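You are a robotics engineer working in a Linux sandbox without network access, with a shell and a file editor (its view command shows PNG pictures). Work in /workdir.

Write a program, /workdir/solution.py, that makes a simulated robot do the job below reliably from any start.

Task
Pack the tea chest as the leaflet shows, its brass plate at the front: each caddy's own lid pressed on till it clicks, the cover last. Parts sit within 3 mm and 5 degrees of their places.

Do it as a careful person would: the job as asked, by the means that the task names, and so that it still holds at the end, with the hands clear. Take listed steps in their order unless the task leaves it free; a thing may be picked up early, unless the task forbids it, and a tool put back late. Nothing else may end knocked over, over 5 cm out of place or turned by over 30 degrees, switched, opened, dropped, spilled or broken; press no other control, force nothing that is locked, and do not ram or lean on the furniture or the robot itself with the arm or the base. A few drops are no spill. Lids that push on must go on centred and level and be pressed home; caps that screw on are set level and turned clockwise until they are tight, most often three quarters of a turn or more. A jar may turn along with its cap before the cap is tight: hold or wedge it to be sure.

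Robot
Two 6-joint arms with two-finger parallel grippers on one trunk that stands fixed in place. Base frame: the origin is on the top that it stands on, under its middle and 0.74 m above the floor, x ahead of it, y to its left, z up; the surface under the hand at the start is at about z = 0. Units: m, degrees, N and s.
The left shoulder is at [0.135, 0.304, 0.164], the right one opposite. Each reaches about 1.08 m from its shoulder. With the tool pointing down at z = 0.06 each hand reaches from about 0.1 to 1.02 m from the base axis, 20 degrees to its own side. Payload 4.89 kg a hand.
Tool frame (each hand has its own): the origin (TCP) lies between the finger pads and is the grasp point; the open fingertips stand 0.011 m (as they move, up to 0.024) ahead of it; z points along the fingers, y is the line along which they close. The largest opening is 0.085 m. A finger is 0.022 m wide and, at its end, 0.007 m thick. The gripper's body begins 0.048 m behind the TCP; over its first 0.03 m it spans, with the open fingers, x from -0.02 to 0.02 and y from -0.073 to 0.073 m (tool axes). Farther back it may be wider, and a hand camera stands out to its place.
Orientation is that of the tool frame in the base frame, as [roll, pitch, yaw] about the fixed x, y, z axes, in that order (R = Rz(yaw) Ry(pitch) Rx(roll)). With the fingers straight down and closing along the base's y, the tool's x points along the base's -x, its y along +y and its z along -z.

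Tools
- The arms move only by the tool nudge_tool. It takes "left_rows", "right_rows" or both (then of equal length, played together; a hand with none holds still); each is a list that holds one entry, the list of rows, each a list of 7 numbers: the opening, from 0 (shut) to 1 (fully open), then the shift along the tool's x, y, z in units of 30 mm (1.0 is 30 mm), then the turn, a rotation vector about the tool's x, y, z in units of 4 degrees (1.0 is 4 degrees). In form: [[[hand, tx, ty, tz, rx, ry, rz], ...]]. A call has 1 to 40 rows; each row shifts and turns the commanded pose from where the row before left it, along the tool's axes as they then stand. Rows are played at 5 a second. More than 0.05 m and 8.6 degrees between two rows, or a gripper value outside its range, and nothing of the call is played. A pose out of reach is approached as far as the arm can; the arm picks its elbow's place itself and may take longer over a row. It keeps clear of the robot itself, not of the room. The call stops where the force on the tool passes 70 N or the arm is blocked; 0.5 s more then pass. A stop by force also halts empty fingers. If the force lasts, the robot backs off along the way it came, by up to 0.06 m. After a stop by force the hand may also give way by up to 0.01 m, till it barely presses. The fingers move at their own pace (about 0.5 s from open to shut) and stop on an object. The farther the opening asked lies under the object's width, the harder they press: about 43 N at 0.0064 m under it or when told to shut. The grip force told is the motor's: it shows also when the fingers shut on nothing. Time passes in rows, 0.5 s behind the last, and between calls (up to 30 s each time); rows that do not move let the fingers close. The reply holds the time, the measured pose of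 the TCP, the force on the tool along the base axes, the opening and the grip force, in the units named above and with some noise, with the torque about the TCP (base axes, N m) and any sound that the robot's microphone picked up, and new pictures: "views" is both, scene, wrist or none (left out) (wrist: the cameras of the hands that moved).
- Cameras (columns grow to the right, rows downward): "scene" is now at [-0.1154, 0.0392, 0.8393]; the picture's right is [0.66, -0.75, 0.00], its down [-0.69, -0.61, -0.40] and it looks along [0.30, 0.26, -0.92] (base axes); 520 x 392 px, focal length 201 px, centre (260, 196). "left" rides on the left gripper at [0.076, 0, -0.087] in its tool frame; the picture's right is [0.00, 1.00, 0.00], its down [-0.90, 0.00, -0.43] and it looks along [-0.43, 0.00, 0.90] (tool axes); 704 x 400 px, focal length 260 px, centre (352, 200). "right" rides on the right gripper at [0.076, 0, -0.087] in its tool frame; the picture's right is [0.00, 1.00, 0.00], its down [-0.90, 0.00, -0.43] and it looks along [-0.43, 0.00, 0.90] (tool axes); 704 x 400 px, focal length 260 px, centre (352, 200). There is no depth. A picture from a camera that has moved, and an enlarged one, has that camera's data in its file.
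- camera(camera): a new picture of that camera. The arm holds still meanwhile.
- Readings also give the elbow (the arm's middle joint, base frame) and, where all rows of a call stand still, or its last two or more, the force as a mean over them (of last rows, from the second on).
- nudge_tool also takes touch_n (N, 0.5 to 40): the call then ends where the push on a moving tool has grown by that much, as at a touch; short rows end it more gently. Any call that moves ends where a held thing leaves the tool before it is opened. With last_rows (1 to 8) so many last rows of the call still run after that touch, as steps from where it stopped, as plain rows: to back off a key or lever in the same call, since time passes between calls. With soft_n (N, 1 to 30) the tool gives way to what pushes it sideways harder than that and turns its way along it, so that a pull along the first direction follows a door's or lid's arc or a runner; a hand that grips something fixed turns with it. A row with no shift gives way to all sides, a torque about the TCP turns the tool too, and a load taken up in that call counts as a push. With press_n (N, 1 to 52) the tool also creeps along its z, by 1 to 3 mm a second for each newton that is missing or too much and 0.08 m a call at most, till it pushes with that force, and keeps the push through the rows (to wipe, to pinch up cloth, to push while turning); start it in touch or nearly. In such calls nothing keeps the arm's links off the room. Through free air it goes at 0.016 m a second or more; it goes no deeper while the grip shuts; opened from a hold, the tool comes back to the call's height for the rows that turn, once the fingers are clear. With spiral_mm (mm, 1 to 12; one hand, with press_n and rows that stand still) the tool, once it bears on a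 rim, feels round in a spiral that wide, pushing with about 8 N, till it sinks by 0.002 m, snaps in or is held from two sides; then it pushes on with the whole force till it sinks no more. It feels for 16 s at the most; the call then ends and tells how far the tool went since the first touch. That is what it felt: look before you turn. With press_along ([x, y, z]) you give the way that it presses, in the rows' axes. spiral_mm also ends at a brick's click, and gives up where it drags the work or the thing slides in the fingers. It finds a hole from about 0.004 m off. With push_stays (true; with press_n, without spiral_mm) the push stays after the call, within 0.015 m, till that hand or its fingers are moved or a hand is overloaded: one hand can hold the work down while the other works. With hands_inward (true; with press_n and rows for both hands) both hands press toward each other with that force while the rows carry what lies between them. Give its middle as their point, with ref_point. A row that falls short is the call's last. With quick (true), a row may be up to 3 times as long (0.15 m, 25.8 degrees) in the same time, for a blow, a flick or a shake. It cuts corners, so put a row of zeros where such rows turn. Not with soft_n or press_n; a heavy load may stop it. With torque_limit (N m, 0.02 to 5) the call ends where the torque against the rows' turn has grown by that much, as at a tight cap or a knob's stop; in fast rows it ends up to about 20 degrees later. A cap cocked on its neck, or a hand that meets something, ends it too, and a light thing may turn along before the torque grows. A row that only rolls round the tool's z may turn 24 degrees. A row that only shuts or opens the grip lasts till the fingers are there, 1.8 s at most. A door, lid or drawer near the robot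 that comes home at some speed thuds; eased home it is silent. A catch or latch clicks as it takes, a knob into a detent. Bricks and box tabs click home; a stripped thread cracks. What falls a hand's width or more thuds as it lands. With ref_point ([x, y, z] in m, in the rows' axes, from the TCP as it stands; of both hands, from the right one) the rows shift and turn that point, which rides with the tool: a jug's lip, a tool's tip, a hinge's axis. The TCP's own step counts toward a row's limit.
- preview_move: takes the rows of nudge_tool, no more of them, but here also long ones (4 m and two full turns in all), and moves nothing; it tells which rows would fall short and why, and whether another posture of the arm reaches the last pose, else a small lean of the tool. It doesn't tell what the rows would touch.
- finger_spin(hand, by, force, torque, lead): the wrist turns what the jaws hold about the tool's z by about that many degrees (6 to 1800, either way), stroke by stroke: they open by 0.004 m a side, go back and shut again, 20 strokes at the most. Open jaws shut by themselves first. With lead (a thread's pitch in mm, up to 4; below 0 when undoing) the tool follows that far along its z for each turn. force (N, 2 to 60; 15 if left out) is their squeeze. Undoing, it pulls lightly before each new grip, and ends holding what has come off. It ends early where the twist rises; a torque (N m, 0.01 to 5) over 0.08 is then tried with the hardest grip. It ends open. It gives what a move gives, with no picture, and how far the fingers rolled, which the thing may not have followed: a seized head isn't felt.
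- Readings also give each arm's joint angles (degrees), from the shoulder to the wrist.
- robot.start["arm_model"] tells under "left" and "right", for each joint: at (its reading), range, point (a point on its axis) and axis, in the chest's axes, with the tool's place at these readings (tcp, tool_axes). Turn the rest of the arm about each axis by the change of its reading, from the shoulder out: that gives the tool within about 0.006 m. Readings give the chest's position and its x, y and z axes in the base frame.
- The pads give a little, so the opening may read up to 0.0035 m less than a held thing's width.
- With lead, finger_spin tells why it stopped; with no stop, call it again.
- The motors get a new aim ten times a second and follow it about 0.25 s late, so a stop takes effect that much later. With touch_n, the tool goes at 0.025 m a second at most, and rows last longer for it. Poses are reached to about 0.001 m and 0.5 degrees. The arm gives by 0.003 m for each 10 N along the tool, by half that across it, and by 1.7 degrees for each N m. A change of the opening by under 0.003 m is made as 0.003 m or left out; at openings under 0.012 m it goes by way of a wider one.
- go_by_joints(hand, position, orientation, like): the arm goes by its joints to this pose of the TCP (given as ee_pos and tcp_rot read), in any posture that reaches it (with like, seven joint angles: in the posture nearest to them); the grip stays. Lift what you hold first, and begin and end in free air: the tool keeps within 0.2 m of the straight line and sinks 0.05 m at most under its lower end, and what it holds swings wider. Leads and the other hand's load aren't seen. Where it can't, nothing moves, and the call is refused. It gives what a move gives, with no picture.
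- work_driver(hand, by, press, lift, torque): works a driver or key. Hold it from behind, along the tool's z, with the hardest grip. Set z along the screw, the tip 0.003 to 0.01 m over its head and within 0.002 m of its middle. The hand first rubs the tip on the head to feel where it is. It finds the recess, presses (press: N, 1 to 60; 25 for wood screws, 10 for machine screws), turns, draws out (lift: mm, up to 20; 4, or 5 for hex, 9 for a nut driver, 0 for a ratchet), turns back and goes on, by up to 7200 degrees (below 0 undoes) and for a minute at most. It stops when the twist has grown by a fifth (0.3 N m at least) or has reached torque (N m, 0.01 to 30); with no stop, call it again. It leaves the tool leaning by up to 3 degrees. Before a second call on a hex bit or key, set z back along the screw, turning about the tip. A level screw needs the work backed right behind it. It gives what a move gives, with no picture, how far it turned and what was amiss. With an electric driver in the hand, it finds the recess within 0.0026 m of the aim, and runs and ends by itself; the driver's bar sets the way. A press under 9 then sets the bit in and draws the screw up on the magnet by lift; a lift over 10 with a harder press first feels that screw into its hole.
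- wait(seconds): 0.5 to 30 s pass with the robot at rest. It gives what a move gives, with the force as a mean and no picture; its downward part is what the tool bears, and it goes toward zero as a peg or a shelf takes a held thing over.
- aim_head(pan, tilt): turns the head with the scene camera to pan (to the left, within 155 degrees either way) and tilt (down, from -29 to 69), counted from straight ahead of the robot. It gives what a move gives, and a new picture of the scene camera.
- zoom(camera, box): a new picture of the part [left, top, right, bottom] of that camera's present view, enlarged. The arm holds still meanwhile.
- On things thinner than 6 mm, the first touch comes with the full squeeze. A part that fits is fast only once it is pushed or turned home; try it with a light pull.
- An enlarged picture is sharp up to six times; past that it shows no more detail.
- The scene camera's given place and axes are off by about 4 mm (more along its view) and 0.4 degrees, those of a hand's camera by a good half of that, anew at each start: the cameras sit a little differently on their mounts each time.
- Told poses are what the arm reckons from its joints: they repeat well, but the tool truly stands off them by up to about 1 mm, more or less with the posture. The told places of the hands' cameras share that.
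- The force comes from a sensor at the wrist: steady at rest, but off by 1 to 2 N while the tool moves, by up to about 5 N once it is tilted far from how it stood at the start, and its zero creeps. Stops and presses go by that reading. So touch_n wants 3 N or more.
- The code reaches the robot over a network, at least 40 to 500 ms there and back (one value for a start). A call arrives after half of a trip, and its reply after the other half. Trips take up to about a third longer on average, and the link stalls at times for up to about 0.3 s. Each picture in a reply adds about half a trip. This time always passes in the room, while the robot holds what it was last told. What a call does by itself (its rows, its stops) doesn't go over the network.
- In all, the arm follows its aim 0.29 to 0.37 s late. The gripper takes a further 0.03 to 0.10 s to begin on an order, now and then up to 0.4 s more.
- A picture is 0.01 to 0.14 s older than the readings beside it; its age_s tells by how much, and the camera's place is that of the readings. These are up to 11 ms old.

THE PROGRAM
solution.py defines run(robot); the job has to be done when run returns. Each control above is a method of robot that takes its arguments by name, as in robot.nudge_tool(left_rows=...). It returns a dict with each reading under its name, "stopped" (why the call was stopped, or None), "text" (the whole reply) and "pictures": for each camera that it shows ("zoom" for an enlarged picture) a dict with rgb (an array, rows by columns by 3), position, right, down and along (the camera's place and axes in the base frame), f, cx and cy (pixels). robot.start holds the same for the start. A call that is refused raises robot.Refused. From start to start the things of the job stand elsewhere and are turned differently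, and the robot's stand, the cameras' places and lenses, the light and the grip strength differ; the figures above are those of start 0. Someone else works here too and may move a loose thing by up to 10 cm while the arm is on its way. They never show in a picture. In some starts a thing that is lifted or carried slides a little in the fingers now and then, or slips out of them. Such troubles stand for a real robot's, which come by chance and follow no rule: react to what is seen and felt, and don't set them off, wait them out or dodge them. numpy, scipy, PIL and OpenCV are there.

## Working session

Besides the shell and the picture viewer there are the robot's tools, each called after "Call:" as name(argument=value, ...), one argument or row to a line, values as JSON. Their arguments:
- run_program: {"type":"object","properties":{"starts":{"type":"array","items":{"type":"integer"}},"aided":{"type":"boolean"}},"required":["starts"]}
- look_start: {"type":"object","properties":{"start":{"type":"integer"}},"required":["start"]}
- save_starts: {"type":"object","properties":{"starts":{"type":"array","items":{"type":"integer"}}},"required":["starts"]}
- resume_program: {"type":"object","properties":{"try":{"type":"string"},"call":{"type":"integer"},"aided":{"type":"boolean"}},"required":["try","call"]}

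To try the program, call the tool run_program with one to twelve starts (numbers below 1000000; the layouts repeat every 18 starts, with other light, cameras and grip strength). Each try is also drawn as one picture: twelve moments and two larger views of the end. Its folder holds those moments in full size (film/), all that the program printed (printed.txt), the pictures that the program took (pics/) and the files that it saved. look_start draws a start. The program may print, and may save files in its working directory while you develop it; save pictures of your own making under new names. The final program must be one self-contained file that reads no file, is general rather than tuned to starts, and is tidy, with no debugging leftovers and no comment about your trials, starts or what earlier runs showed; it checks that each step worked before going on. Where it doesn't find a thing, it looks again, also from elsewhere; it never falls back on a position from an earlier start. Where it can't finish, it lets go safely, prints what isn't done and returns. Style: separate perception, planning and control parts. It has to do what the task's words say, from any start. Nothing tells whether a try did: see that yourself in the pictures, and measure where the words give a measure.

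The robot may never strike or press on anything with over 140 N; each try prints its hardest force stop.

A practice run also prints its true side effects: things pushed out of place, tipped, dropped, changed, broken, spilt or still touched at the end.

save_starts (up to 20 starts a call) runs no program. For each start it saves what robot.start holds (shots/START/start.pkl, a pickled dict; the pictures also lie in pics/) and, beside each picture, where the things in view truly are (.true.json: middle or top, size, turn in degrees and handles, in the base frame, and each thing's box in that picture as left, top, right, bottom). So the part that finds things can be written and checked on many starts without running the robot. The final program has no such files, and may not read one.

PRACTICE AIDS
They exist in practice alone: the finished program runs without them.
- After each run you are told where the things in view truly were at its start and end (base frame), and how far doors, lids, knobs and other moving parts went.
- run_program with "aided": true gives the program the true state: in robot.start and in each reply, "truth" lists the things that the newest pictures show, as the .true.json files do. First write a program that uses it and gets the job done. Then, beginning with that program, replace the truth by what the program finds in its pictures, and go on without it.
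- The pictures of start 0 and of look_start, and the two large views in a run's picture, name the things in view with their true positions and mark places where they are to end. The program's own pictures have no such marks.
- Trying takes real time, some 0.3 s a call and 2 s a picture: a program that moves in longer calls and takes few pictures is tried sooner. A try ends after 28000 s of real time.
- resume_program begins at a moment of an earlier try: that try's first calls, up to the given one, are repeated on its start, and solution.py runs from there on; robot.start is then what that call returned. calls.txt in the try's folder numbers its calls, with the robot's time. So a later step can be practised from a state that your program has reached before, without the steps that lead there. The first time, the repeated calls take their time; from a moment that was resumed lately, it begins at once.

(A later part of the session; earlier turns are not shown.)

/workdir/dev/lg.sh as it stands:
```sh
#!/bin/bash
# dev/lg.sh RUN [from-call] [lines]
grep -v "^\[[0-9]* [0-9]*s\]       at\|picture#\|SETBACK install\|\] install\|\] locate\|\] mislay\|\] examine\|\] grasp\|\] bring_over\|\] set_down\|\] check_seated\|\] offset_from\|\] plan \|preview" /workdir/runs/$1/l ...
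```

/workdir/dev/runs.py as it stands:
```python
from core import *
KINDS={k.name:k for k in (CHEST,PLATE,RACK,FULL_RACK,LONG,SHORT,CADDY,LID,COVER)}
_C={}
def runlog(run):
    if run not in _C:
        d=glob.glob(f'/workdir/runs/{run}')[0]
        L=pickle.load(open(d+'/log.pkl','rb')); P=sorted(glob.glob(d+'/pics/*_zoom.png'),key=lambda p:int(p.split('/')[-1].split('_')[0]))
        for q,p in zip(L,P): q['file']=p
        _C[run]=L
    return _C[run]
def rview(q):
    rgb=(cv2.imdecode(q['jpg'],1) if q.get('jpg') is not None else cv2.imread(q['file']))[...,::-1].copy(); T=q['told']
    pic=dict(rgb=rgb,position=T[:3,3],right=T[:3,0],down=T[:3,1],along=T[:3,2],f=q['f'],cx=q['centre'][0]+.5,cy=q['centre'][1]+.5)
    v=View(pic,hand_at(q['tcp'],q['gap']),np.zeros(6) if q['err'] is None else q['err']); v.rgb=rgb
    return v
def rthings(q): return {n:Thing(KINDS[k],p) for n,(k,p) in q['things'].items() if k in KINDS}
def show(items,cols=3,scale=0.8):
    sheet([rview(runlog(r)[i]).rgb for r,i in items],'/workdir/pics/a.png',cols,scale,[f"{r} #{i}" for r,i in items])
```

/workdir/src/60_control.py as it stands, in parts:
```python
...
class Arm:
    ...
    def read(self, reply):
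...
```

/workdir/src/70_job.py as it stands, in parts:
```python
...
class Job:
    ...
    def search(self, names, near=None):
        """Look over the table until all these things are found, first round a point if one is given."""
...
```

Call:
run_program(
  starts=[36,38,45,54,55,56],
  aided=true,
)

```text
start 36: the program ran to its end; ended at 618 s after 346 calls; force stops 0; side effects: none; picture: runs/039_start36/film.png
truly, at the start (base frame, m): long divider middle [0.237, 0.62, 0.026], turned -90.0 degrees; short divider middle [0.197, 0.62, 0.026], turned -90.0 degrees; short divider middle [0.157, 0.62, 0.026], turned -90.0 degrees; green tea caddy middle [0.223, 0.137, 0.03], turned -2.0 degrees; red tea caddy middle [0.061, 0.156, 0.03], turned 16.0 degrees; yellow tea caddy middle [0.242, 0.204, 0.03], turned -90.0 degrees; blue tea caddy middle [0.101, 0.233, 0.03], turned -81.0 degrees; white tea caddy middle [0.183, 0.057, 0.03], turned -105.0 degrees; black tea caddy middle [0.135, 0.147, 0.03], turned -99.0 degrees; chest cover middle [0.339, 0.668, 0.037], turned -96.0 degrees; green caddy lid middle [0.288, 0.023, 0.008], turned -91.0 degrees; red caddy lid middle [0.31, 0.221, 0.008], turned -100.0 degrees; yellow caddy lid middle [0.374, 0.298, 0.008], turned -9.0 degrees; blue caddy lid middle [0.38, 0.133, 0.008], turned -95.0 degrees; white caddy lid middle [0.392, 0.22, 0.008], turned -87.0 degrees; black caddy lid middle [0.374, 0.388, 0.008], turned -83.0 degrees
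truly, at the end (base frame, m): long divider middle [0.238, 0.384, 0.03], turned 90.0 degrees; short divider middle [0.239, 0.355, 0.03], turned -179.0 degrees; short divider middle [0.238, 0.413, 0.03], turned -179.0 degrees; green tea caddy middle [0.223, 0.137, 0.03], turned -2.0 degrees; red tea caddy middle [0.061, 0.156, 0.03], turned 16.0 degrees; yellow tea caddy middle [0.242, 0.204, 0.03], turned -90.0 degrees; blue tea caddy middle [0.101, 0.233, 0.03], turned -81.0 degrees; white tea caddy middle [0.183, 0.057, 0.03], turned -105.0 degrees; black tea caddy middle [0.135, 0.147, 0.03], turned -99.0 degrees; chest cover middle [0.339, 0.668, 0.037], turned -96.0 degrees; green caddy lid middle [0.288, 0.023, 0.008], turned -91.0 degrees; red caddy lid middle [0.31, 0.221, 0.008], turned -100.0 degrees; yellow caddy lid middle [0.374, 0.298, 0.008], turned -9.0 degrees; blue caddy lid middle [0.38, 0.133, 0.008], turned -95.0 degrees; white caddy lid middle [0.392, 0.22, 0.008], turned -87.0 degrees; black caddy lid middle [0.374, 0.388, 0.008], turned -83.0 degrees
DROP long divider
long divider: induced drop
DROP first short divider
first short divider: induced drop
3 done real 652 cpu 105 sim 618 calls 346 pics 51

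start 38: the program ran to its end; ended at 1102 s after 897 calls; force stops 0; side effects: chest short0 is still touched; picture: runs/039_start38/film.png
truly, at the start (base frame, m): long divider middle [0.287, 0.62, 0.026], turned -90.0 degrees; short divider middle [0.247, 0.62, 0.026], turned -90.0 degrees; short divider middle [0.207, 0.62, 0.026], turned -90.0 degrees; green tea caddy middle [0.294, 0.144, 0.03], turned -80.0 degrees; red tea caddy middle [0.108, 0.195, 0.03], turned -62.0 degrees; yellow tea caddy middle [0.293, 0.239, 0.03], turned -93.0 degrees; blue tea caddy middle [0.209, 0.233, 0.03], turned -73.0 degrees; white tea caddy middle [0.227, 0.048, 0.03], turned -38.0 degrees; black tea caddy middle [0.214, 0.139, 0.03], turned -77.0 degrees; chest cover middle [0.384, 0.649, 0.037], turned -83.0 degrees; green caddy lid middle [0.333, 0.067, 0.008], turned -80.0 degrees; red caddy lid middle [0.36, 0.233, 0.008], turned -85.0 degrees; yellow caddy lid middle [0.429, 0.311, 0.008], turned -87.0 degrees; blue caddy lid middle [0.397, 0.147, 0.008], turned -80.0 degrees; white caddy lid middle [0.445, 0.223, 0.008], turned -72.0 degrees; black caddy lid middle [0.408, 0.477, 0.008], turned -116.0 degrees
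truly, at the end (base frame, m): long divider middle [0.287, 0.386, 0.03], turned -90.0 degrees; short divider middle [0.318, -0.001, 0.21], turned -150.0 degrees; short divider middle [0.288, 0.415, 0.03], turned -180.0 degrees; green tea caddy middle [0.294, 0.144, 0.03], turned -80.0 degrees; red tea caddy middle [0.108, 0.195, 0.03], turned -62.0 degrees; yellow tea caddy middle [0.293, 0.239, 0.03], turned -93.0 degrees; blue tea caddy middle [0.209, 0.233, 0.03], turned -73.0 degrees; white tea caddy middle [0.227, 0.048, 0.03], turned -38.0 degrees; black tea caddy middle [0.214, 0.139, 0.03], turned -77.0 degrees; chest cover middle [0.39, 0.745, 0.037], turned -90.0 degrees; green caddy lid middle [0.333, 0.067, 0.008], turned -80.0 degrees; red caddy lid middle [0.36, 0.233, 0.008], turned -85.0 degrees; yellow caddy lid middle [0.429, 0.311, 0.008], turned -87.0 degrees; blue caddy lid middle [0.397, 0.147, 0.008], turned -80.0 degrees; white caddy lid middle [0.445, 0.223, 0.008], turned -72.0 degrees; black caddy lid middle [0.408, 0.474, 0.008], turned -115.0 degrees
DROP long divider
long divider: induced drop
long divider: the left arm stopped: stopped in row 22 (left hand): the held thing left the tool; the commanded pose is now the measured one
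DROP first short divider
first short divider: induced drop
first short divider: the left arm stopped: stopped in row 2 (left hand): the force on the tool changed by as much as was asked; the commanded pose now lies on the row's line, as far along as the tool got
first short divider: the left arm stopped: stopped in row 2 (left hand): the force on the tool changed by as much as was asked; the commanded pose now lies on the row's line, as far along as the tool got
TIME CAP
2 done real 1249 cpu 275 sim 1102 calls 897 pics 86

start 45: the program ran to its end; ended at 537 s after 345 calls; force stops 0; side effects: none; picture: runs/039_start45/film.png
truly, at the start (base frame, m): long divider middle [0.337, 0.67, 0.026], turned -90.0 degrees; short divider middle [0.297, 0.67, 0.026], turned -90.0 degrees; short divider middle [0.257, 0.67, 0.026], turned -90.0 degrees; green tea caddy middle [0.337, 0.2, 0.03], turned -90.0 degrees; red tea caddy middle [0.177, 0.161, 0.03], turned -86.0 degrees; yellow tea caddy middle [0.332, 0.289, 0.03], turned -90.0 degrees; blue tea caddy middle [0.21, 0.306, 0.03], turned -76.0 degrees; white tea caddy middle [0.276, 0.099, 0.03], turned -80.0 degrees; black tea caddy middle [0.254, 0.2, 0.03], turned -90.0 degrees; chest cover middle [0.431, 0.669, 0.037], turned -96.0 degrees; green caddy lid middle [0.495, 0.105, 0.008], turned -105.0 degrees; red caddy lid middle [0.429, 0.284, 0.008], turned -96.0 degrees; yellow caddy lid middle [0.449, 0.364, 0.008], turned -96.0 degrees; blue caddy lid middle [0.431, 0.189, 0.008], turned -76.0 degrees; white caddy lid middle [0.511, 0.242, 0.008], turned -112.0 degrees; black caddy lid middle [0.45, 0.43, 0.008], turned -90.0 degrees
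truly, at the end (base frame, m): long divider middle [0.339, 0.433, 0.03], turned 90.0 degrees; short divider middle [0.339, 0.462, 0.03], turned 180.0 degrees; short divider middle [0.338, 0.405, 0.03], turned 180.0 degrees; green tea caddy middle [0.337, 0.2, 0.03], turned -90.0 degrees; red tea caddy middle [0.177, 0.161, 0.03], turned -86.0 degrees; yellow tea caddy middle [0.332, 0.289, 0.03], turned -90.0 degrees; blue tea caddy middle [0.21, 0.306, 0.03], turned -76.0 degrees; white tea caddy middle [0.276, 0.099, 0.03], turned -80.0 degrees; black tea caddy middle [0.254, 0.2, 0.03], turned -90.0 degrees; chest cover middle [0.431, 0.669, 0.037], turned -96.0 degrees; green caddy lid middle [0.495, 0.105, 0.008], turned -105.0 degrees; red caddy lid middle [0.429, 0.284, 0.008], turned -96.0 degrees; yellow caddy lid middle [0.449, 0.364, 0.008], turned -96.0 degrees; blue caddy lid middle [0.431, 0.189, 0.008], turned -76.0 degrees; white caddy lid middle [0.511, 0.242, 0.008], turned -112.0 degrees; black caddy lid middle [0.45, 0.43, 0.008], turned -90.0 degrees
DROP long divider
long divider: induced drop
DROP first short divider
first short divider: induced drop
3 done real 617 cpu 94 sim 537 calls 345 pics 46

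start 54: the program ran to its end; ended at 1101 s after 558 calls; force stops 0; side effects: chest short0 is still touched; picture: runs/039_start54/film.png
truly, at the start (base frame, m): long divider middle [0.237, 0.62, 0.026], turned -90.0 degrees; short divider middle [0.197, 0.62, 0.026], turned -90.0 degrees; short divider middle [0.157, 0.62, 0.026], turned -90.0 degrees; green tea caddy middle [0.223, 0.137, 0.03], turned -2.0 degrees; red tea caddy middle [0.061, 0.156, 0.03], turned 16.0 degrees; yellow tea caddy middle [0.242, 0.204, 0.03], turned -90.0 degrees; blue tea caddy middle [0.101, 0.233, 0.03], turned -81.0 degrees; white tea caddy middle [0.183, 0.057, 0.03], turned -105.0 degrees; black tea caddy middle [0.135, 0.147, 0.03], turned -99.0 degrees; chest cover middle [0.339, 0.668, 0.037], turned -96.0 degrees; green caddy lid middle [0.288, 0.023, 0.008], turned -91.0 degrees; red caddy lid middle [0.31, 0.221, 0.008], turned -100.0 degrees; yellow caddy lid middle [0.374, 0.298, 0.008], turned -9.0 degrees; blue caddy lid middle [0.38, 0.133, 0.008], turned -95.0 degrees; white caddy lid middle [0.392, 0.22, 0.008], turned -87.0 degrees; black caddy lid middle [0.374, 0.388, 0.008], turned -83.0 degrees
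truly, at the end (base frame, m): long divider middle [0.236, 0.384, 0.03], turned 89.0 degrees; short divider middle [0.244, 0.355, 0.058], turned 179.0 degrees; short divider middle [0.237, 0.412, 0.03], turned 179.0 degrees; green tea caddy middle [0.223, 0.137, 0.03], turned -2.0 degrees; red tea caddy middle [0.061, 0.156, 0.03], turned 16.0 degrees; yellow tea caddy middle [0.242, 0.204, 0.03], turned -90.0 degrees; blue tea caddy middle [0.101, 0.233, 0.03], turned -81.0 degrees; white tea caddy middle [0.183, 0.057, 0.03], turned -105.0 degrees; black tea caddy middle [0.135, 0.147, 0.03], turned -99.0 degrees; chest cover middle [0.339, 0.668, 0.037], turned -96.0 degrees; green caddy lid middle [0.288, 0.023, 0.008], turned -91.0 degrees; red caddy lid middle [0.31, 0.221, 0.008], turned -100.0 degrees; yellow caddy lid middle [0.374, 0.298, 0.008], turned -9.0 degrees; blue caddy lid middle [0.38, 0.133, 0.008], turned -95.0 degrees; white caddy lid middle [0.392, 0.22, 0.008], turned -87.0 degrees; black caddy lid middle [0.374, 0.388, 0.008], turned -83.0 degrees
DROP first short divider
first short divider: induced drop
DROP second short divider
second short divider: induced drop
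second short divider: it came to rest 14 mm above its seat
second short divider: it came to rest 10 mm above its seat
second short divider: it caught on a rim
TIME CAP
2 done real 1167 cpu 153 sim 1101 calls 558 pics 71

start 55: the program ran to its end; ended at 907 s after 539 calls; force stops 0; side effects: none; picture: runs/039_start55/film.png
truly, at the start (base frame, m): long divider middle [0.287, 0.62, 0.026], turned -90.0 degrees; short divider middle [0.247, 0.62, 0.026], turned -90.0 degrees; short divider middle [0.207, 0.62, 0.026], turned -90.0 degrees; green tea caddy middle [0.289, 0.148, 0.03], turned -81.0 degrees; red tea caddy middle [0.122, 0.161, 0.03], turned -88.0 degrees; yellow tea caddy middle [0.291, 0.241, 0.03], turned -83.0 degrees; blue tea caddy middle [0.162, 0.347, 0.03], turned -84.0 degrees; white tea caddy middle [0.202, 0.036, 0.03], turned -119.0 degrees; black tea caddy middle [0.197, 0.146, 0.03], turned -78.0 degrees; chest cover middle [0.414, 0.61, 0.037], turned -95.0 degrees; green caddy lid middle [0.299, 0.019, 0.008], turned -52.0 degrees; red caddy lid middle [0.375, 0.225, 0.008], turned -101.0 degrees; yellow caddy lid middle [0.433, 0.304, 0.008], turned -103.0 degrees; blue caddy lid middle [0.393, 0.149, 0.008], turned -95.0 degrees; white caddy lid middle [0.457, 0.225, 0.008], turned -81.0 degrees; black caddy lid middle [0.434, 0.453, 0.008], turned -110.0 degrees
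truly, at the end (base frame, m): long divider middle [0.289, 0.386, 0.03], turned 90.0 degrees; short divider middle [0.289, 0.357, 0.03], turned 0.0 degrees; short divider middle [0.289, 0.415, 0.03], turned -180.0 degrees; green tea caddy middle [0.289, 0.148, 0.03], turned -81.0 degrees; red tea caddy middle [0.122, 0.161, 0.03], turned -88.0 degrees; yellow tea caddy middle [0.291, 0.241, 0.03], turned -83.0 degrees; blue tea caddy middle [0.162, 0.347, 0.03], turned -84.0 degrees; white tea caddy middle [0.202, 0.036, 0.03], turned -119.0 degrees; black tea caddy middle [0.197, 0.146, 0.03], turned -78.0 degrees; chest cover middle [0.433, 0.687, 0.037], turned -95.0 degrees; green caddy lid middle [0.299, 0.019, 0.008], turned -52.0 degrees; red caddy lid middle [0.375, 0.225, 0.008], turned -101.0 degrees; yellow caddy lid middle [0.433, 0.304, 0.008], turned -103.0 degrees; blue caddy lid middle [0.393, 0.149, 0.008], turned -95.0 degrees; white caddy lid middle [0.457, 0.225, 0.008], turned -81.0 degrees; black caddy lid middle [0.434, 0.453, 0.008], turned -110.0 degrees
DROP long divider
long divider: induced drop
DROP first short divider
first short divider: induced drop
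first short divider: the left arm stopped: stopped in row 2 (left hand): the held thing left the tool; the commanded pose is now the measured one
3 done real 1031 cpu 222 sim 906 calls 539 pics 73

start 56: the program ran to its end; ended at 507 s after 294 calls; force stops 0; side effects: none; picture: runs/039_start56/film.png
truly, at the start (base frame, m): long divider middle [0.287, 0.62, 0.026], turned -90.0 degrees; short divider middle [0.247, 0.62, 0.026], turned -90.0 degrees; short divider middle [0.207, 0.62, 0.026], turned -90.0 degrees; green tea caddy middle [0.294, 0.144, 0.03], turned -80.0 degrees; red tea caddy middle [0.108, 0.195, 0.03], turned -62.0 degrees; yellow tea caddy middle [0.293, 0.239, 0.03], turned -93.0 degrees; blue tea caddy middle [0.209, 0.233, 0.03], turned -73.0 degrees; white tea caddy middle [0.227, 0.048, 0.03], turned -38.0 degrees; black tea caddy middle [0.214, 0.139, 0.03], turned -77.0 degrees; chest cover middle [0.384, 0.649, 0.037], turned -83.0 degrees; green caddy lid middle [0.333, 0.067, 0.008], turned -80.0 degrees; red caddy lid middle [0.36, 0.233, 0.008], turned -85.0 degrees; yellow caddy lid middle [0.429, 0.311, 0.008], turned -87.0 degrees; blue caddy lid middle [0.397, 0.147, 0.008], turned -80.0 degrees; white caddy lid middle [0.445, 0.223, 0.008], turned -72.0 degrees; black caddy lid middle [0.408, 0.477, 0.008], turned -116.0 degrees
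truly, at the end (base frame, m): long divider middle [0.289, 0.386, 0.03], turned 90.0 degrees; short divider middle [0.289, 0.415, 0.03], turned -180.0 degrees; short divider middle [0.289, 0.357, 0.03], turned 180.0 degrees; green tea caddy middle [0.294, 0.144, 0.03], turned -80.0 degrees; red tea caddy middle [0.108, 0.195, 0.03], turned -62.0 degrees; yellow tea caddy middle [0.293, 0.239, 0.03], turned -93.0 degrees; blue tea caddy middle [0.209, 0.233, 0.03], turned -73.0 degrees; white tea caddy middle [0.227, 0.048, 0.03], turned -38.0 degrees; black tea caddy middle [0.214, 0.139, 0.03], turned -77.0 degrees; chest cover middle [0.384, 0.649, 0.037], turned -83.0 degrees; green caddy lid middle [0.333, 0.067, 0.008], turned -80.0 degrees; red caddy lid middle [0.36, 0.233, 0.008], turned -85.0 degrees; yellow caddy lid middle [0.429, 0.311, 0.008], turned -87.0 degrees; blue caddy lid middle [0.397, 0.147, 0.008], turned -80.0 degrees; white caddy lid middle [0.445, 0.223, 0.008], turned -72.0 degrees; black caddy lid middle [0.408, 0.477, 0.008], turned -116.0 degrees
DROP long divider
long divider: induced drop
DROP first short divider
first short divider: induced drop
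3 done real 580 cpu 126 sim 507 calls 294 pics 52
```

```bash
cd /workdir; dev/lg.sh 039_start54 215 70 | cut -c1-150
```

```text
[219 450s] ANYHOW short 0.05 round [223. 641. 17.] s0.83 at [223.2 641. 19.1] tilt 48 err[-0.8 -1. 1.1] dyaw 0.3 TILT 55 short
[220 450s] -> left pick (213.2,652.7,49.1 y90.4 t8.4) drop (236.7,631.2,48.9 y90.0 t0.0) w 0.004 open 0.068 R 40 rack
[222 470s] fit#36 refit short 0.83 (206.5,641.8,4.5 y-179.8 t48.4)  err[-1.1 -0.3 1.1] dyaw 0.2 TILT 55 short
[226 479s] gap 0.0041
[230 482s] fit#37 fit_held short 0.92 (236.3,655.6,100.5 y179.8 t0.2)  err[-0.6 -0.4 0.5] dyaw -0.2 TILT 0 short
[230 482s] fit#37 refit rack 0.97 (196.6,619.6,0.0 y0.1 t0.0)  
[241 501s] => set_down 0.5
[244 506s] fit#38 refit short 0.95 (236.2,619.9,4.0 y-179.6 t0.0)  err[-0.8 -0.1 -0. ] dyaw 0.4 TILT 0 short
[246 506s] -> left pick (236.1,646.0,46.5 y90.4 t10.0) drop (264.2,354.3,50.4 y-0.5 t10.0) w 0.004 open 0.02 R 0 chest
[248 513s] fit#39 refit short 0.95 (236.4,619.5,4.0 y-179.9 t0.0)  err[-0.6 -0.5 -0. ] dyaw 0.1 TILT 0 short
[252 520s] gap 0.0041
[253 522s] DROP second short 2 of 4
[264 542s] ANYHOW short 0.2 round [236. 619. 26.] s0.68 at [282.2 693.6 50.6] tilt 170 err[46.2 78.6 24.6] dyaw -5.7 TILT 3 short
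[273 572s] ANYHOW short 0.05 round [282. 694. 51.] s0.65 at [284.1 727.7 31.6] tilt 20 err[ 48.1 112.7 5.6] dyaw -5.8 TILT 3 short
[282 598s] ANYHOW short 0.05 round [284. 728. 32.] None
[291 630s] ANYHOW short 0.2 round [150. 603. 22.] s0.80 at [235.3 614.8 26.2] tilt 3 err[-0.7 -0.2 0.2] dyaw 0.2 TILT 3 short
[300 662s] ANYHOW short 0.05 round [235. 615. 26.] s0.87 at [235.5 614.7 26.1] tilt 3 err[-0.5 -0.3 0.1] dyaw 0.1 TILT 3 short
[301 662s] -> left pick (233.7,626.7,58.0 y90.1 t3.2) drop (236.6,631.7,57.9 y90.1 t0.0) w 0.004 open 0.02 R 0 rack
[303 677s] fit#55 refit short 0.94 (236.5,615.3,4.1 y-179.8 t3.2)  err[-0.7 0.3 0.1] dyaw 0.2 TILT 3 short
[307 684s] gap 0.0041
[311 688s] fit#56 fit_held short 0.91 (236.2,654.8,99.7 y-179.9 t0.3)  err[-0.9 -0.2 -0.3] dyaw 0.1 TILT 1 short
[311 688s] fit#56 refit rack 0.98 (196.6,619.5,0.0 y0.0 t0.0)  
[323 708s] => set_down -0.2
[326 713s] fit#57 refit short 0.93 (236.5,618.9,4.0 y-179.8 t0.0)  err[-0.5 -1.1 0. ] dyaw 0.2 TILT 0 short
[328 713s] -> left pick (236.4,645.1,46.5 y90.2 t10.0) drop (264.2,354.3,50.4 y-0.5 t10.0) w 0.004 open 0.02 R 0 chest
[330 719s] fit#58 refit short 0.97 (236.6,619.1,4.0 y-179.9 t0.0)  err[-0.4 -0.9 0. ] dyaw 0.1 TILT 0 short
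[334 727s] gap 0.0041
[338 733s] fit#59 fit_held short 0.96 (274.8,352.6,99.4 y89.7 t0.1)  err[ 0.9 -0.4 2.4] dyaw -0.3 TILT 4 short
[338 733s] fit#59 refit chest 0.92 (238.5,383.3,0.2 y-0.2 t0.0)  
[366 781s] stop row 1 (left hand): touch None gap 0.0041 0.0851
[368 784s] SETBACK set_down it came to rest 14 mm above its seat
[372 789s] fit#60 fit_held short 0.94 (273.4,352.8,98.8 y89.9 t0.2)  err[-1.6 -1.1 2.8] dyaw -0.1 TILT 4 short
[372 789s] fit#60 refit chest 0.92 (237.3,382.3,0.0 y-0.4 t0.0)  
[393 825s] stop row 1 (left hand): touch None gap 0.0041 0.0851
[395 828s] SETBACK set_down it came to rest 10 mm above its seat
[396 830s] put_down
[404 846s] stop row 3 (left hand): touch None gap 0.0041 0.0851
[408 853s] => set_down 2.9
[417 869s] ANYHOW short 0.2 round [237. 619. 26.] s0.80 at [236. 618.8 26. ] tilt 0 err[-1. -0.2 -0. ] dyaw 0.1 TILT 0 short
[426 896s] ANYHOW short 0.05 round [236. 619. 26.] s0.84 at [236.1 618.8 26.8] tilt 0 err[-0.9 -0.2 0.8] dyaw 0.2 TILT 0 short
[429 911s] fit#67 refit short 0.74 (236.2,619.0,4.8 y-179.8 t0.0)  err[-0.8 -0. 0.8] dyaw 0.2 TILT 0 short
[451 911s] -> left pick (236.2,605.2,61.1 y90.2 t20.0) drop (223.3,353.4,64.2 y-0.4 t20.0) w 0.004 open 0.02 R 0 chest
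[453 926s] fit#68 refit short 0.95 (235.9,618.8,4.8 y-179.8 t0.0)  err[-1.1 -0.2 0.8] dyaw 0.2 TILT 0 short
[457 933s] gap 0.0041
[461 940s] fit#69 fit_held short 0.93 (274.3,351.9,99.1 y89.8 t0.2)  err[ 1.3 -1.2 0.1] dyaw -0.2 TILT 0 short
[461 940s] fit#69 refit chest 0.83 (236.2,381.3,0.0 y-0.6 t0.0)  
[525 1047s] SETBACK set_down it caught on a rim
[529 1052s] fit#70 fit_held short 0.93 (281.2,350.9,99.4 y89.5 t0.2)  err[-0.8 -0.1 -2.6] dyaw 0.5 TILT 5 short
[529 1052s] fit#70 refit chest 0.79 (236.4,383.1,-0.1 y-0.6 t0.0)  
[558 1101s] END ['first short', 'long'] real 1167 cpu 153
```

```bash
cd /workdir && dev/lg.sh 039_start38 60 200 | grep -v "ANYHOW.* 0.2 \|fit_held" | cut -c1-150 | head -70
```

```text
[86 146s] fit#21 refit long 0.74 (287.5,618.9,4.0 y0.0 t0.0)  err[ 0.5 -1.1 0. ] dyaw 0.0 TILT 0 long
[87 146s] -> left pick (287.5,618.9,44.9 y90.0 t0.0) drop (287.1,383.4,48.9 y-89.8 t0.0) w 0.004 open 0.02 R 0 chest
[89 151s] fit#22 refit long 0.82 (287.4,618.9,4.0 y0.2 t0.0)  err[ 0.4 -1.1 0. ] dyaw 0.2 TILT 0 long
[93 158s] gap 0.0039
[94 161s] DROP long 9 of 11
[114 212s] ANYHOW long 0.05 round [356. 521. 2.] s0.86 at [355.8 520.5 2. ] tilt 90 err[ 0.8 -1.5 0. ] dyaw -0.3 TILT 90 long
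[114 212s] plan_relay long rack 
[114 212s] plan_to_table cover
[137 266s] -> left pick (386.3,646.2,80.7 y7.1 t0.0) drop (390.0,743.4,80.7 y-0.0 t0.0) w 0.022 open 0.038 R 0 None
[139 269s] fit#35 refit cover 0.89 (384.3,648.0,0.0 y7.4 t0.0)  err[ 0.3 -2. -0.8] dyaw 0.4 TILT 0 chest
[143 275s] gap 0.0221
[155 290s] => set_down -0.3
[173 339s] ANYHOW long 0.05 round [356. 521. 3.] s0.86 at [355.9 520.6 2. ] tilt 90 err[ 0.9 -1.4 0. ] dyaw -0.2 TILT 90 long
[173 339s] plan_relay long rack 
[242 339s] -> left pick (367.8,521.8,22.9 y5.8 t0.0) drop (314.0,22.1,217.4 y112.2 t45.0) w 0.044 open 0.049 G R 0 None
[242 339s] -> right pick (320.1,-23.4,233.4 y0.0 t45.0) drop (320.0,-28.6,226.6 y90.0 t60.0) w 0.004 open 0.02 R 0 None
[242 339s] -> left pick (320.0,54.6,153.2 y90.0 t60.0) drop (287.6,695.1,44.9 y90.1 t0.0) w 0.004 open 0.02 R 0 rack
[244 385s] fit#43 refit long 0.90 (353.6,542.3,2.0 y95.7 t90.0)  err[ 0.8 -1.6 0. ] dyaw -0.3 TILT 90 long
[247 392s] stop row 2 (left hand): touch None gap 0.0491 0.0853
[249 394s] gap 0.0439
[249 394s] hand_over
[251 401s] stop row 22 (left hand): the held thing left the tool; the commanded pose is now the measured one heard thud, thud gap 0.0 0.0853
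[251 401s] SETBACK hand_over the left arm stopped: stopped in row 22 (left hand): the held thing left the tool; the commanded pose is now the measured
[270 452s] plan_relay long rack 
[418 520s] -> right pick (368.5,-44.0,22.8 y-7.8 t0.0) drop (302.2,-6.8,224.8 y150.0 t45.0) w 0.044 open 0.06 G R 0 None
[418 520s] -> left pick (260.4,49.8,223.4 y150.0 t45.0) drop (287.6,695.1,44.9 y90.1 t0.0) w 0.004 open 0.02 R 0 rack
[420 525s] fit#50 refit long 0.89 (360.3,-19.8,1.9 y81.9 t90.0)  err[ 1.2 -0.6 -0.1] dyaw -0.1 TILT 90 long
[423 532s] stop row 2 (right hand): touch None gap 0.0853 0.0601
[425 534s] gap 0.0439
[425 534s] hand_over
[440 569s] fit#52 refit rack 0.96 (247.6,618.4,0.0 y0.2 t0.0)  
[452 586s] => set_down -0.6
[455 590s] fit#53 refit long 0.78 (286.8,617.9,4.0 y-179.5 t0.0)  err[-0.2 -1.1 0. ] dyaw 0.5 TILT 0 long
[456 590s] -> left pick (286.8,617.9,44.9 y90.5 t0.0) drop (287.1,383.4,48.9 y-89.8 t0.0) w 0.004 open 0.02 R 0 chest
[458 595s] fit#54 refit long 0.79 (287.2,618.0,4.0 y-179.3 t0.0)  err[ 0.2 -1. 0. ] dyaw 0.7 TILT 0 long
[462 602s] gap 0.0039
[466 609s] fit#55 refit chest 0.73 (286.9,383.1,-0.3 y0.2 t0.0)  
[496 652s] => set_down 1.6
[499 658s] fit#56 refit chest 0.94 (286.6,384.8,-0.3 y0.3 t0.0)  
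[499 658s] fit#56 refit long 0.70 (286.5,384.8,7.7 y0.3 t0.0)  err[ 0.5 -1.2 -0.3] dyaw 0.3 TILT 0 long
[499 658s] => offset_from_seat 0.0
[502 662s] fit#57 refit short 0.77 (247.5,618.8,4.0 y0.1 t0.0)  err[ 0.5 -1.2 0. ] dyaw 0.1 TILT 0 short
[503 662s] -> left pick (247.4,652.8,44.9 y90.1 t0.0) drop (320.4,414.0,48.6 y0.3 t0.0) w 0.004 open 0.02 R 0 chest
[505 667s] fit#58 refit short 0.88 (247.2,619.2,4.0 y0.4 t0.0)  err[ 0.2 -0.8 0. ] dyaw 0.4 TILT 0 short
[509 674s] gap 0.0039
[510 678s] DROP first short 16 of 18
[530 724s] ANYHOW short 0.05 round [285. 426. 48.] s0.86 at [286.4 415.5 52.3] tilt 175 err[ 0.4 -1.5 0.3] dyaw 0.3 TILT 5 short
[530 724s] plan_relay first short rack 
[605 724s] -> left pick (328.0,417.4,72.1 y0.2 t5.1) drop (349.7,34.4,202.4 y54.7 t45.0) w 0.004 open 0.02 R 0 None
[605 724s] -> right pick (292.7,-32.2,242.2 y-0.0 t45.0) drop (327.5,-41.5,242.2 y150.0 t45.0) w 0.044 open 0.06 R 0 None
[605 724s] -> left pick (335.6,10.1,238.6 y-84.7 t45.0) drop (247.6,630.4,57.9 y90.2 t0.0) w 0.004 open 0.02 R 0 rack
[607 762s] fit#65 refit short 0.95 (286.2,417.0,74.3 y-89.5 t5.1)  err[ 0.7 -1.9 0.3] dyaw 0.5 TILT 5 short
[611 769s] gap 0.0039
[611 769s] hand_over
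[622 790s] hand_over
[628 808s] stop row 2 (left hand): touch None gap 0.02 0.0439
[630 811s] SETBACK hand_over the left arm stopped: stopped in row 2 (left hand): the force on the tool changed by as much as was asked; the commanded 
[631 812s] hand_over
[638 829s] stop row 2 (left hand): touch None gap 0.02 0.0439
[640 832s] SETBACK hand_over the left arm stopped: stopped in row 2 (left hand): the force on the tool changed by as much as was asked; the commanded 
[641 833s] put_down
[652 858s] stop row 2 (right hand): touch None gap 0.0853 0.0439
[659 868s] => set_down 0.9
[677 902s] ANYHOW short 0.05 round [309. -15. 1.] s0.93 at [308.8 -14.6 2. ] tilt 90 err[ 0.8 -0.6 0. ] dyaw 0.4 TILT 90 short
[680 922s] -> left pick (206.7,652.5,44.9 y90.5 t0.0) drop (320.4,414.0,48.6 y0.3 t0.0) w 0.004 open 0.02 R 0 chest
[682 925s] fit#76 refit short 0.84 (207.5,619.1,4.0 y0.2 t0.0)  err[ 0.5 -0.9 -0. ] dyaw 0.2 TILT 0 short
[686 932s] gap 0.0039
[690 937s] fit#77 refit chest 0.89 (286.8,383.6,-0.3 y0.3 t0.0)  
[719 978s] => set_down -0.0
[722 983s] fit#78 refit chest 0.88 (286.7,384.4,-0.1 y0.2 t0.0)  
```

```bash
cd /workdir && f(){ awk -v a=$1 -v b=$2 '{n=substr($1,2)+0} n>=a && n<=b' runs/039_start54/log.txt | grep " at (" | sed 's/  */ /g; s/\[[0-9]* [0-9]*s\] at ([^)]*) aim//; s/M \[/M[/' | cut -c1-60 | tr -d '\n' | sed 's/\] F \[/|/g; s/\] M\[[^]]*\]/;/g; s/\[//g'; echo; echo; }; f 338 368; f 372 395; f 461 525; cd dev; python3 -c "
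from runs import *
show([('039_start54',i) for i in (59,60,69,70)],4,0.65)"
```

```text
 263.2 355.3 103.5| 0.8 0.6 -0.9; 262.2 355.3 93.6|0.4 0.1 0.5; 262.2 355.3 92.4| 0.2 -0.1 2.3; 262.2 354.3 92.4| 0.2 0.8 -0.6; 262.2 354.3 91.2| 0.3 0.7 -0.6; 262.2 354.3 90. | 0.1 0.9 -0.5; 262.2 354.3 84.3|1.1 0.6 1.9; 262.2 354.3 85.3| 0.4 0.7 -0.2; 263.2 354.3 85.3| 0.2 0.7 -0.6; 264.2 354.3 85.3| 0.1 1. -0.8; 265.2 354.3 85.3| 0.1 0.8 -0.9; 266.2 354.3 85.3| 0.2 0.7 -0.9; 267.2 354.3 85.3|-2. -0.3 0.3; 264.2 354.3 83.2|-3.3 1.2 1.4; 264.2 354.3 82. |-2. -0.1 3. ; 263.2 354.3 82. |-0.8 0.7 1. ; 262.7 354.3 80.8|-1.6 0.7 2.6; 261.7 354.3 80.8| 1.7 0.7 -0.5; 261.7 354.3 79.6| 1.1 1.1 -0.3; 261.7 354.3 78.4| 0.7 1.1 -0.5; 261.7 354.3 77.2| 0.4 1.6 -0.3; 261.7 354.3 76. | 0.5 1.1 -0.5; 261.7 354.3 73.5| 0.6 0.8 -0.6; 261.7 354.3 72.3|2.7 2. 0.9; 262.2 354.3 71.1|1.5 1.1 0.1; 262.2 354.3 69.9| 0.8 0.8 -0.2; 262.2 354.3 52.5| 0.5 0.8 -3.8; 5 262.2 354.3 64.7|2.6 1.8 1.3; 262.2 354.3 62.7|2.9 1.7 3.9;

 263.9 354.4 102.9| 0.7 0.9 -1.2; 262.9 354.4 92.9|0.8 0.2 1.6; 262.9 353.4 92.9| 0.5 0.8 -0.6; 262.9 353.4 91.7| 0.3 0.8 -0.6; 262.9 353.4 90.5| 0.4 0.8 -0.7; 262.9 353.4 89.3| 0.3 1. -0.7; 262.9 353.4 83.6|0.9 1.1 0.2; 263.9 353.4 83.6| 0.2 0.9 -0.4; 264.9 353.4 83.6|-0.7 0.7 -0.5; 261.9 353.4 81.7|-1.4 0.5 -0.7; 261.9 353.4 80.5|-0.9 0.7 -0.3; 261.4 353.4 79.3| 0.2 0.8 -0.5; 261.4 353.4 78.1| 0.7 1.4 -0.5; 261.4 353.4 76.9| 0.9 1.1 -0.1; 261.4 353.4 75.7| 0.5 1.2 -0.4; 261.4 353.4 72.9| 0.6 1.1 -0.6; 261.4 353.4 71.7| 0.7 0.9 -0.4; 261.4 353.4 70.5| 0.6 0.9 -0.6; 261.4 353.4 69.3| 0.6 0.9 -0.5; 261.4 353.4 51.9| 0.2 1.4 -0.8; 5 261.4 353.4 61.5|2.4 2.4 1.2; 261.4 353.4 59.5|2. 2.5 2.3;

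 219.8 353.8 117.7| 0.6 1.2 -1.7; 219.7 353.8 108.3| 0.4 1.1 -1.1; 219.7 353.8 107.1| 0.3 1.1 -1. ; 219.7 353.8 105.9| 0.1 1.1 -0.9; 219.7 353.8 104.7| 0.2 1.1 -1.1; 219.7 353.8 99.1| 0.4 1. -1.1; 218.7 353.8 99.1| 0.2 1. -1. ; 217.7 353.8 99.1| 0.3 0.9 -1. ; 216.7 353.9 99.1| 0.2 1. -1. ; 215.7 353.9 99.1| 0.3 0.9 -1. ; 214.7 353.9 99.1| 0.3 1. -1. ; 213.7 353.9 99.1| 0.2 1. -1.1; 212.7 353.9 99.1| 0.2 1. -1.1; 211.7 353.9 99.1| 0.2 1.1 -1.1; 210.7 353.9 99.1| 0.2 1.1 -1.2; 219.8 353.8 96.4|-1.3 1.3 1.8; 219.8 353.8 95.2|-2.6 1.4 3.9; 219.8 353.8 96.2|-1.7 1.4 2.8; 218.8 353.8 96.2|0.5 2. 1.2; 219.8 354.8 96.2| 0.2 0.9 -0.2; 219.8 354.8 95. |-2.1 1.3 4. ; 219.8 354.8 96. |0.4 1.6 0.2; 219.8 354.8 94.8|-2.2 1.7 4.1; 219.8 354.8 95.8|0.5 2. 0.1; 219.8 354.8 94.6|-1. 2. 2.2; 219.8 355.8 94.6| 0.5 -0.1 1.9; 219.8 353.8 94.6|-0.9 2.5 2.2; 219.9 356.8 94.6|-0.3 -3.3 2.4; 218.8 354.8 94.6|1.2 1.3 1.2; 219.8 352.8 94.6|-0.4 3.2 2.4; 218.8 355.8 94.6| 0.7 -1.1 1.8; 219.9 357.8 94.6|-0.5 -2.4 0.8; 218.8 353.8 94.6|0.2 2.9 1. ; 218.9 356.8 94.6| 0.2 0.8 -0.2; 218.9 356.8 93.4|-1.4 -0.7 2.5; 218.8 355.8 93.4|-1.4 0.6 2.5; 218.9 357.8 93.4|-2.1 -2.3 3.1; 218.8 354.8 93.4|-0.8 2.4 1.7; 217.8 355.8 93.4|1.5 1.2 1.1; 217.9 356.8 93.4|1.1 0.1 1.9; 218.8 353.8 93.4|-0.8 3.4 2.7; 218.9 358.8 93.4| 0.5 -3.1 2.3; 217.8 354.8 93.4| 0.5 2. -0.4; 217.8 354.8 92.2|-1.4 2. 2.1; 217.8 355.8 92.2|-1.9 1.2 3. ; 217.8 353.8 92.2|-0.7 3.1 2. ; 217.9 356.8 92.2|-0.4 -0.5 2.2; 216.8 354.9 92.2|0.9 1.6 1.8; 217.8 352.8 92.2|-1.1 4.2 2.6; 216.8 355.9 92.2|1. 0.8 1.3; 217.9 357.8 92.2|-1.7 -1.9 2.5; 216.8 353.9 92.2|-0.4 2.5 -0.4; 216.8 353.9 91. |-3.1 2.1 4.2; 216.8 353.9 92. |-0.1 1.7 0.4; 216.8 354.9 92. | 0.1 1.3 -0.4; 216.8 352.9 92. | 0.1 4.7 -0.6; 216.8 355.9 92. |-0. 1.3 -1. ; 216.8 355.9 90.8|-1.6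 1.4 2. ; 216.9 356.9 90.8|-2.2 -1.3 3.1; 216.8 354.9 90.8|-0.6 2.6 2.2; 216.9 357.9 90.8|-0.3 -2.1 2.6; 216.8 353.9 90.8|-1.1 3. 2.2; 215.8 355.9 90.8|0.8 1. 0.4;
```

View /workdir/pics/a.png

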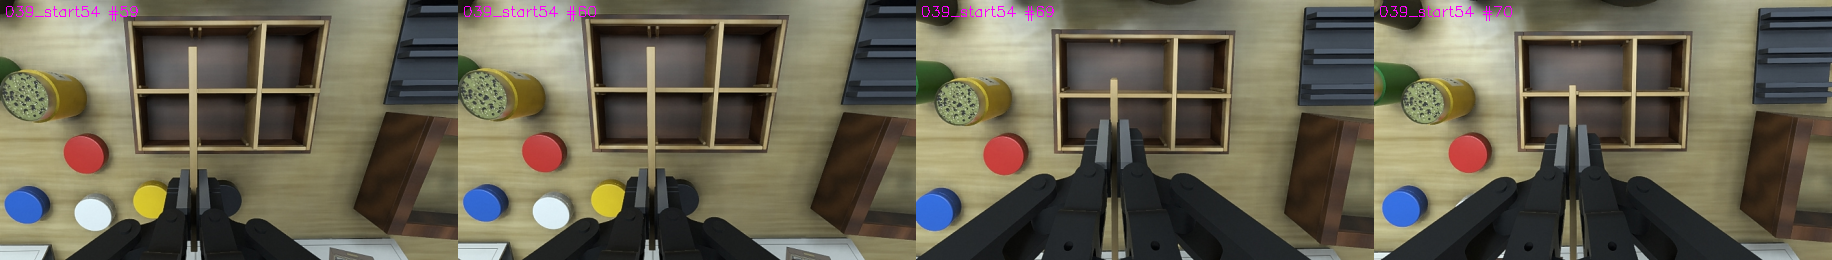

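```bash
cd /workdir && cat > dev/t_swing.py <<'E'
import re,glob,sys
from collections import Counter
N=Counter()
for f in sorted(glob.glob('/workdir/runs/*/log.txt')):
    if int(f.split('/')[-2][:3])<int(sys.argv[1]): continue
    L=open(f).read().split('\n'); state=None; first=False
    for l in L:
        if '] grasp' in l: first=True
        if '] bring_over' in l: state='over'
        if '] hand_over' in l: state=None; first=False
        m=re.search(r'fit_held (long divider|short divider|caddy|lid|cover) ([\d.]+) \(.*t([\d.]+)\).*err\[(.*?)\].*TILT (\d+)',l)
        if m and state=='over':
            k,t=m.group(1),int(m.group(5)); state=(k,t,m.group(3),m.group(4),first); N[k,'n']+=first; N[k,'swung']+=first and t>=3; first=False
        if isinstance(state,tuple) and ('=> set_down' in l or 'SETBACK' in l):
            if state[1]>=3 and state[4]: print(f.split('/')[-2],*state[:4],l.split(']')[1][:60])
            state=None
print(sorted(N.items()))
E
python3 dev/t_swing.py 15 | sed 's/  */ /g' | cut -c1-250
```

```text
021_start1 lid 7 0.6 1.3 -0.8 -1.7 SETBACK bring_over the chest was not where it had been
023_start18 long divider 13 0.2 -0.6 -1.3 -17.7 => set_down -0.8
026_start18 short divider 4 0.1 0.7 -0. 2.4 SETBACK set_down it came to rest 11 mm above its seat
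026_start18 short divider 4 0.1 1.2 0.2 3.6 SETBACK set_down it came to rest 14 mm above its seat
033_start21 short divider 4 0.1 1.4 0.5 1.4 SETBACK set_down it came to rest 16 mm above its seat
033_start21 short divider 3 0.1 1.2 -11.8 3. => set_down -3.5
034_start24 short divider 96 89.9 1.1 -0.9 0.5 => set_down 1.4
034_start24 short divider 90 90.0 1.1 -0.4 -0.5 => set_down 0.1
034_start24 short divider 90 90.0 0.9 -0. 0.6 => set_down 0.4
034_start36 long divider 89 90.0 1.6 0.6 -0. SETBACK set_down the left arm stopped: it fell short
034_start36 long divider 90 89.9 -1. 0. -0.2 => set_down 0.2
034_start36 long divider 90 89.7 -0.3 0.1 0. => set_down -0.8
034_start36 long divider 90 90.0 -1.3 1.5 0.3 => set_down 0.3
034_start36 long divider 90 89.8 -1. 0.3 0.2 => set_down -0.3
034_start41 short divider 92 89.8 0.8 0.9 -1.2 => set_down -1.1
034_start43 short divider 5 0.3 -0.7 -1.1 3.9 SETBACK set_down it came to rest 12 mm above its seat
034_start43 short divider 92 90.0 1.2 1.8 -1.4 => set_down -1.0
034_start43 short divider 89 89.8 0.4 -0.4 -0.3 => set_down -0.2
034_start43 short divider 93 90.0 1.1 0.4 -11.2 SETBACK set_down it caught on a rim
034_start43 short divider 93 90.0 0.4 3.8 -62.8 SETBACK set_down it caught on a rim
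034_start43 short divider 91 90.0 1.3 -0. -56.1 SETBACK set_down it came to rest 81 mm above its seat
034_start46 short divider 89 90.0 1.5 2.2 -2.8 => set_down -2.5
034_start46 short divider 82 89.9 0.9 -0. -0.9 => set_down -6.2
034_start48 short divider 91 89.8 -0.1 -2.5 -2.1 => set_down -1.9
034_start48 short divider 90 90.0 1.5 0.4 0.4 => set_down -0.0
038_start49 short divider 4 0.3 -0. 0.2 4.5 SETBACK set_down it came to rest 8 mm above its seat
038_start49 short divider 3 0.2 -0.4 0.1 2. => set_down 3.1
039_start54 short divider 4 0.1 0.9 -0.4 2.4 SETBACK set_down it came to rest 14 mm above its seat
[(('caddy', 'n'), 98), (('caddy', 'swung'), 0), (('cover', 'n'), 14), (('cover', 'swung'), 0), (('lid', 'n'), 61), (('lid', 'swung'), 1), (('long divider', 'n'), 73), (('long divider', 'swung'), 6), (('short divider', 'n'), 128), (('short divider', '
```

```bash
cd /workdir && awk '{n=substr($1,2)+0} n>=611 && n<=640' runs/039_start38/log.txt | grep -v "preview\|SETBACK" | sed 's/  */ /g; s/ divider//; s/moved\[[^]]*\]//' | cut -c1-150; grep -B14 -m1 "left the tool" runs/039_start55/log.txt | grep -v preview | sed 's/  */ /g; s/ divider//; s/moved\[[^]]*\]//' | cut -c1-150; cd dev; python3 -c "
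from runs import *
show([('039_start38',i) for i in (66,67,68)],3,0.7)"; ls ../runs/039_start38/film | head -20 | tr '\n' ' '
```

```text
[611 769s] gap 0.0039
[611 769s] hand_over
[614 774s] picture#66 left (349.6,35.3,203.7 y54.7 t45.1) f308
[614 774s] fit#66 fit_held short 0.84 (321.5,15.7,227.2 y-54.9 t45.1)  err[1.4 2.1 3.7] dyaw -1.9 TILT 43 short
[614 774s] fit#66 fit_held short 0.87 (322.1,11.8,222.7 y-54.9 t45.1)  err[ 2. -1.8 -0.9] dyaw -1.9 TILT 43 short
[614 774s] fit#66 fit_held short 0.87 (321.8,11.6,222.9 y-54.7 t44.9)  err[ 1.8 -1.9 -0.7] dyaw -1.7 TILT 43 short
[614 774s] fit#66 fit_held short 0.85 (322.4,11.8,222.3 y-55.0 t45.3)  err[ 2.2 -1.8 -1.2] dyaw -2.0 TILT 43 short
[617 782s] at (293.5,-31.8,244.2 y-0.3 t45.0) aim [294.1 -32. 244. ] F [-0.1 0.6 1.5] M [-18. -3. -2.] 6
[622 790s] hand_over
[625 799s] picture#67 right (327.3,-41.6,242.7 y149.9 t45.1) f620
[625 799s] fit#67 fit_held short 0.38 (308.7,-11.9,194.6 y24.7 t44.9)  err[-10.5 -0.5 4.2] dyaw 7.7 TILT 135 short
[625 799s] fit#67 fit_held short 0.42 (310.3,-15.8,198.8 y24.7 t44.9)  err[-8.9 -4.4 8.4] dyaw 7.7 TILT 135 short
[625 799s] fit#67 fit_held short 0.48 (309.4,-14.5,198.5 y25.4 t44.9)  err[-9.8 -3.1 8.1] dyaw 8.4 TILT 135 short
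[625 799s] fit#67 fit_held short 0.71 (323.2,-17.9,195.9 y14.9 t44.9)  err[ 4. -6.5 5.5] dyaw -2.1 TILT 135 short
[628 808s] stopped stopped in row 2 (left hand): the force on the tool changed by as much as was asked; the commanded pose now li heard None gap 0.02 
[628 808s] at (337.4,15.0,251.5 y-84.6 t44.8) aim [333.7 7.7 243. ] F [ 0.2 -0.2 1. ] M [ 10. -10. 2.] 6
[630 811s] at (369.4,70.3,315.3 y-84.6 t44.8) aim [369.1 69.9 315.4] F [-0.3 -0.3 0.4] M [13. -8. -1.]
[631 812s] install first short
[631 812s] hand_over
[635 819s] picture#68 right (326.6,-42.9,241.9 y150.0 t44.9) f620
[635 819s] fit#68 fit_held short 0.42 (310.0,-16.8,198.6 y24.8 t45.1)  err[-9.2 -3.3 9.1] dyaw 7.8 TILT 135 short
[635 819s] fit#68 fit_held short 0.44 (309.2,-14.9,196.4 y24.8 t45.1)  err[-10. -1.4 6.9] dyaw 7.8 TILT 135 short
[635 819s] fit#68 fit_held short 0.52 (307.8,-14.1,197.6 y26.6 t45.1)  err[-11.4 -0.6 8.2] dyaw 9.6 TILT 135 short
[635 819s] fit#68 fit_held short 0.52 (307.8,-14.0,197.5 y26.6 t45.1)  err[-11.4 -0.5 8. ] dyaw 9.6 TILT 135 short
[638 829s] stopped stopped in row 2 (left hand): the force on the tool changed by as much as was asked; the commanded pose now li heard None gap 0.02 
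[638 829s] at (336.8,12.6,250.1 y-85.0 t45.3) aim [333.5 6.8 242.6] F [ 0.4 -0.6 1.1] M [13. -5. -5.] 6
[640 832s] at (368.9,68.6,313.3 y-84.9 t45.3) aim [368.7 68.1 313.4] F [-0.2 -0.4 0.8] M [12. -9. -1.]
[168 316s] ANYHOW short 0.2 round [273. 570. 22.] s0.95 at [251.9 596. 20.1] tilt 90 err[-1.1 0. 0.1] dyaw 0.2 TILT 90 short
[171 337s] picture#35 left (237.0,605.2,154.5 y-29.8 t0.1) f620
[174 340s] picture#36 left (236.9,587.5,154.8 y30.1 t0.2) f620
[177 344s] picture#37 left (252.2,578.7,154.4 y89.9 t0.2) f620
[177 344s] ANYHOW short 0.05 round [252. 596. 20.] s0.89 at [251.9 596. 21.8] tilt 84 err[-1.1 -0. 1.8] dyaw 0.2 TILT 90 short
[177 344s] plan first short chest 
[178 344s] -> left pick (201.2,655.8,44.9 y90.1 t0.0) drop (319.6,414.7,49.0 y-0.0 t0.0) w 0.004 open 0.02 righting 0 chest
[178 344s] grasp first short
[180 363s] picture#38 left (201.4,655.6,105.1 y89.9 t0.1) f453
[180 363s] fit#38 refit short 0.92 (201.2,621.8,4.0 y0.0 t0.0)  err[-3.8 1.8 -0. ] dyaw 0.0 TILT 7 short
[182 365s] at (201.4,655.9,90.0 y89.9 t0.1) aim [201.1 655.8 89.9] F [-0.8 -0.4 -0.7] M [ 5. -10. -2.] 6
[183 368s] at (201.0,656.1,45.0 y89.9 t0.1) aim [201.1 655.8 44.9] F [-0.2 -0.1 -0.1] M [ 1. -2. -1.] 6
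[184 369s] gap 0.004
[184 369s] bring_over
[185 370s] stopped stopped in row 2 (left hand): the held thing left the tool; the commanded pose is now the measured one heard None gap 0.0 0.0851
00_0s.png 01_40s.png 02_68s.png 03_109s.png 04_146s.png 05_238s.png 06_301s.png 07_477s.png 08_595s.png 09_825s.png 10_967s.png 11_1102s.png 
```

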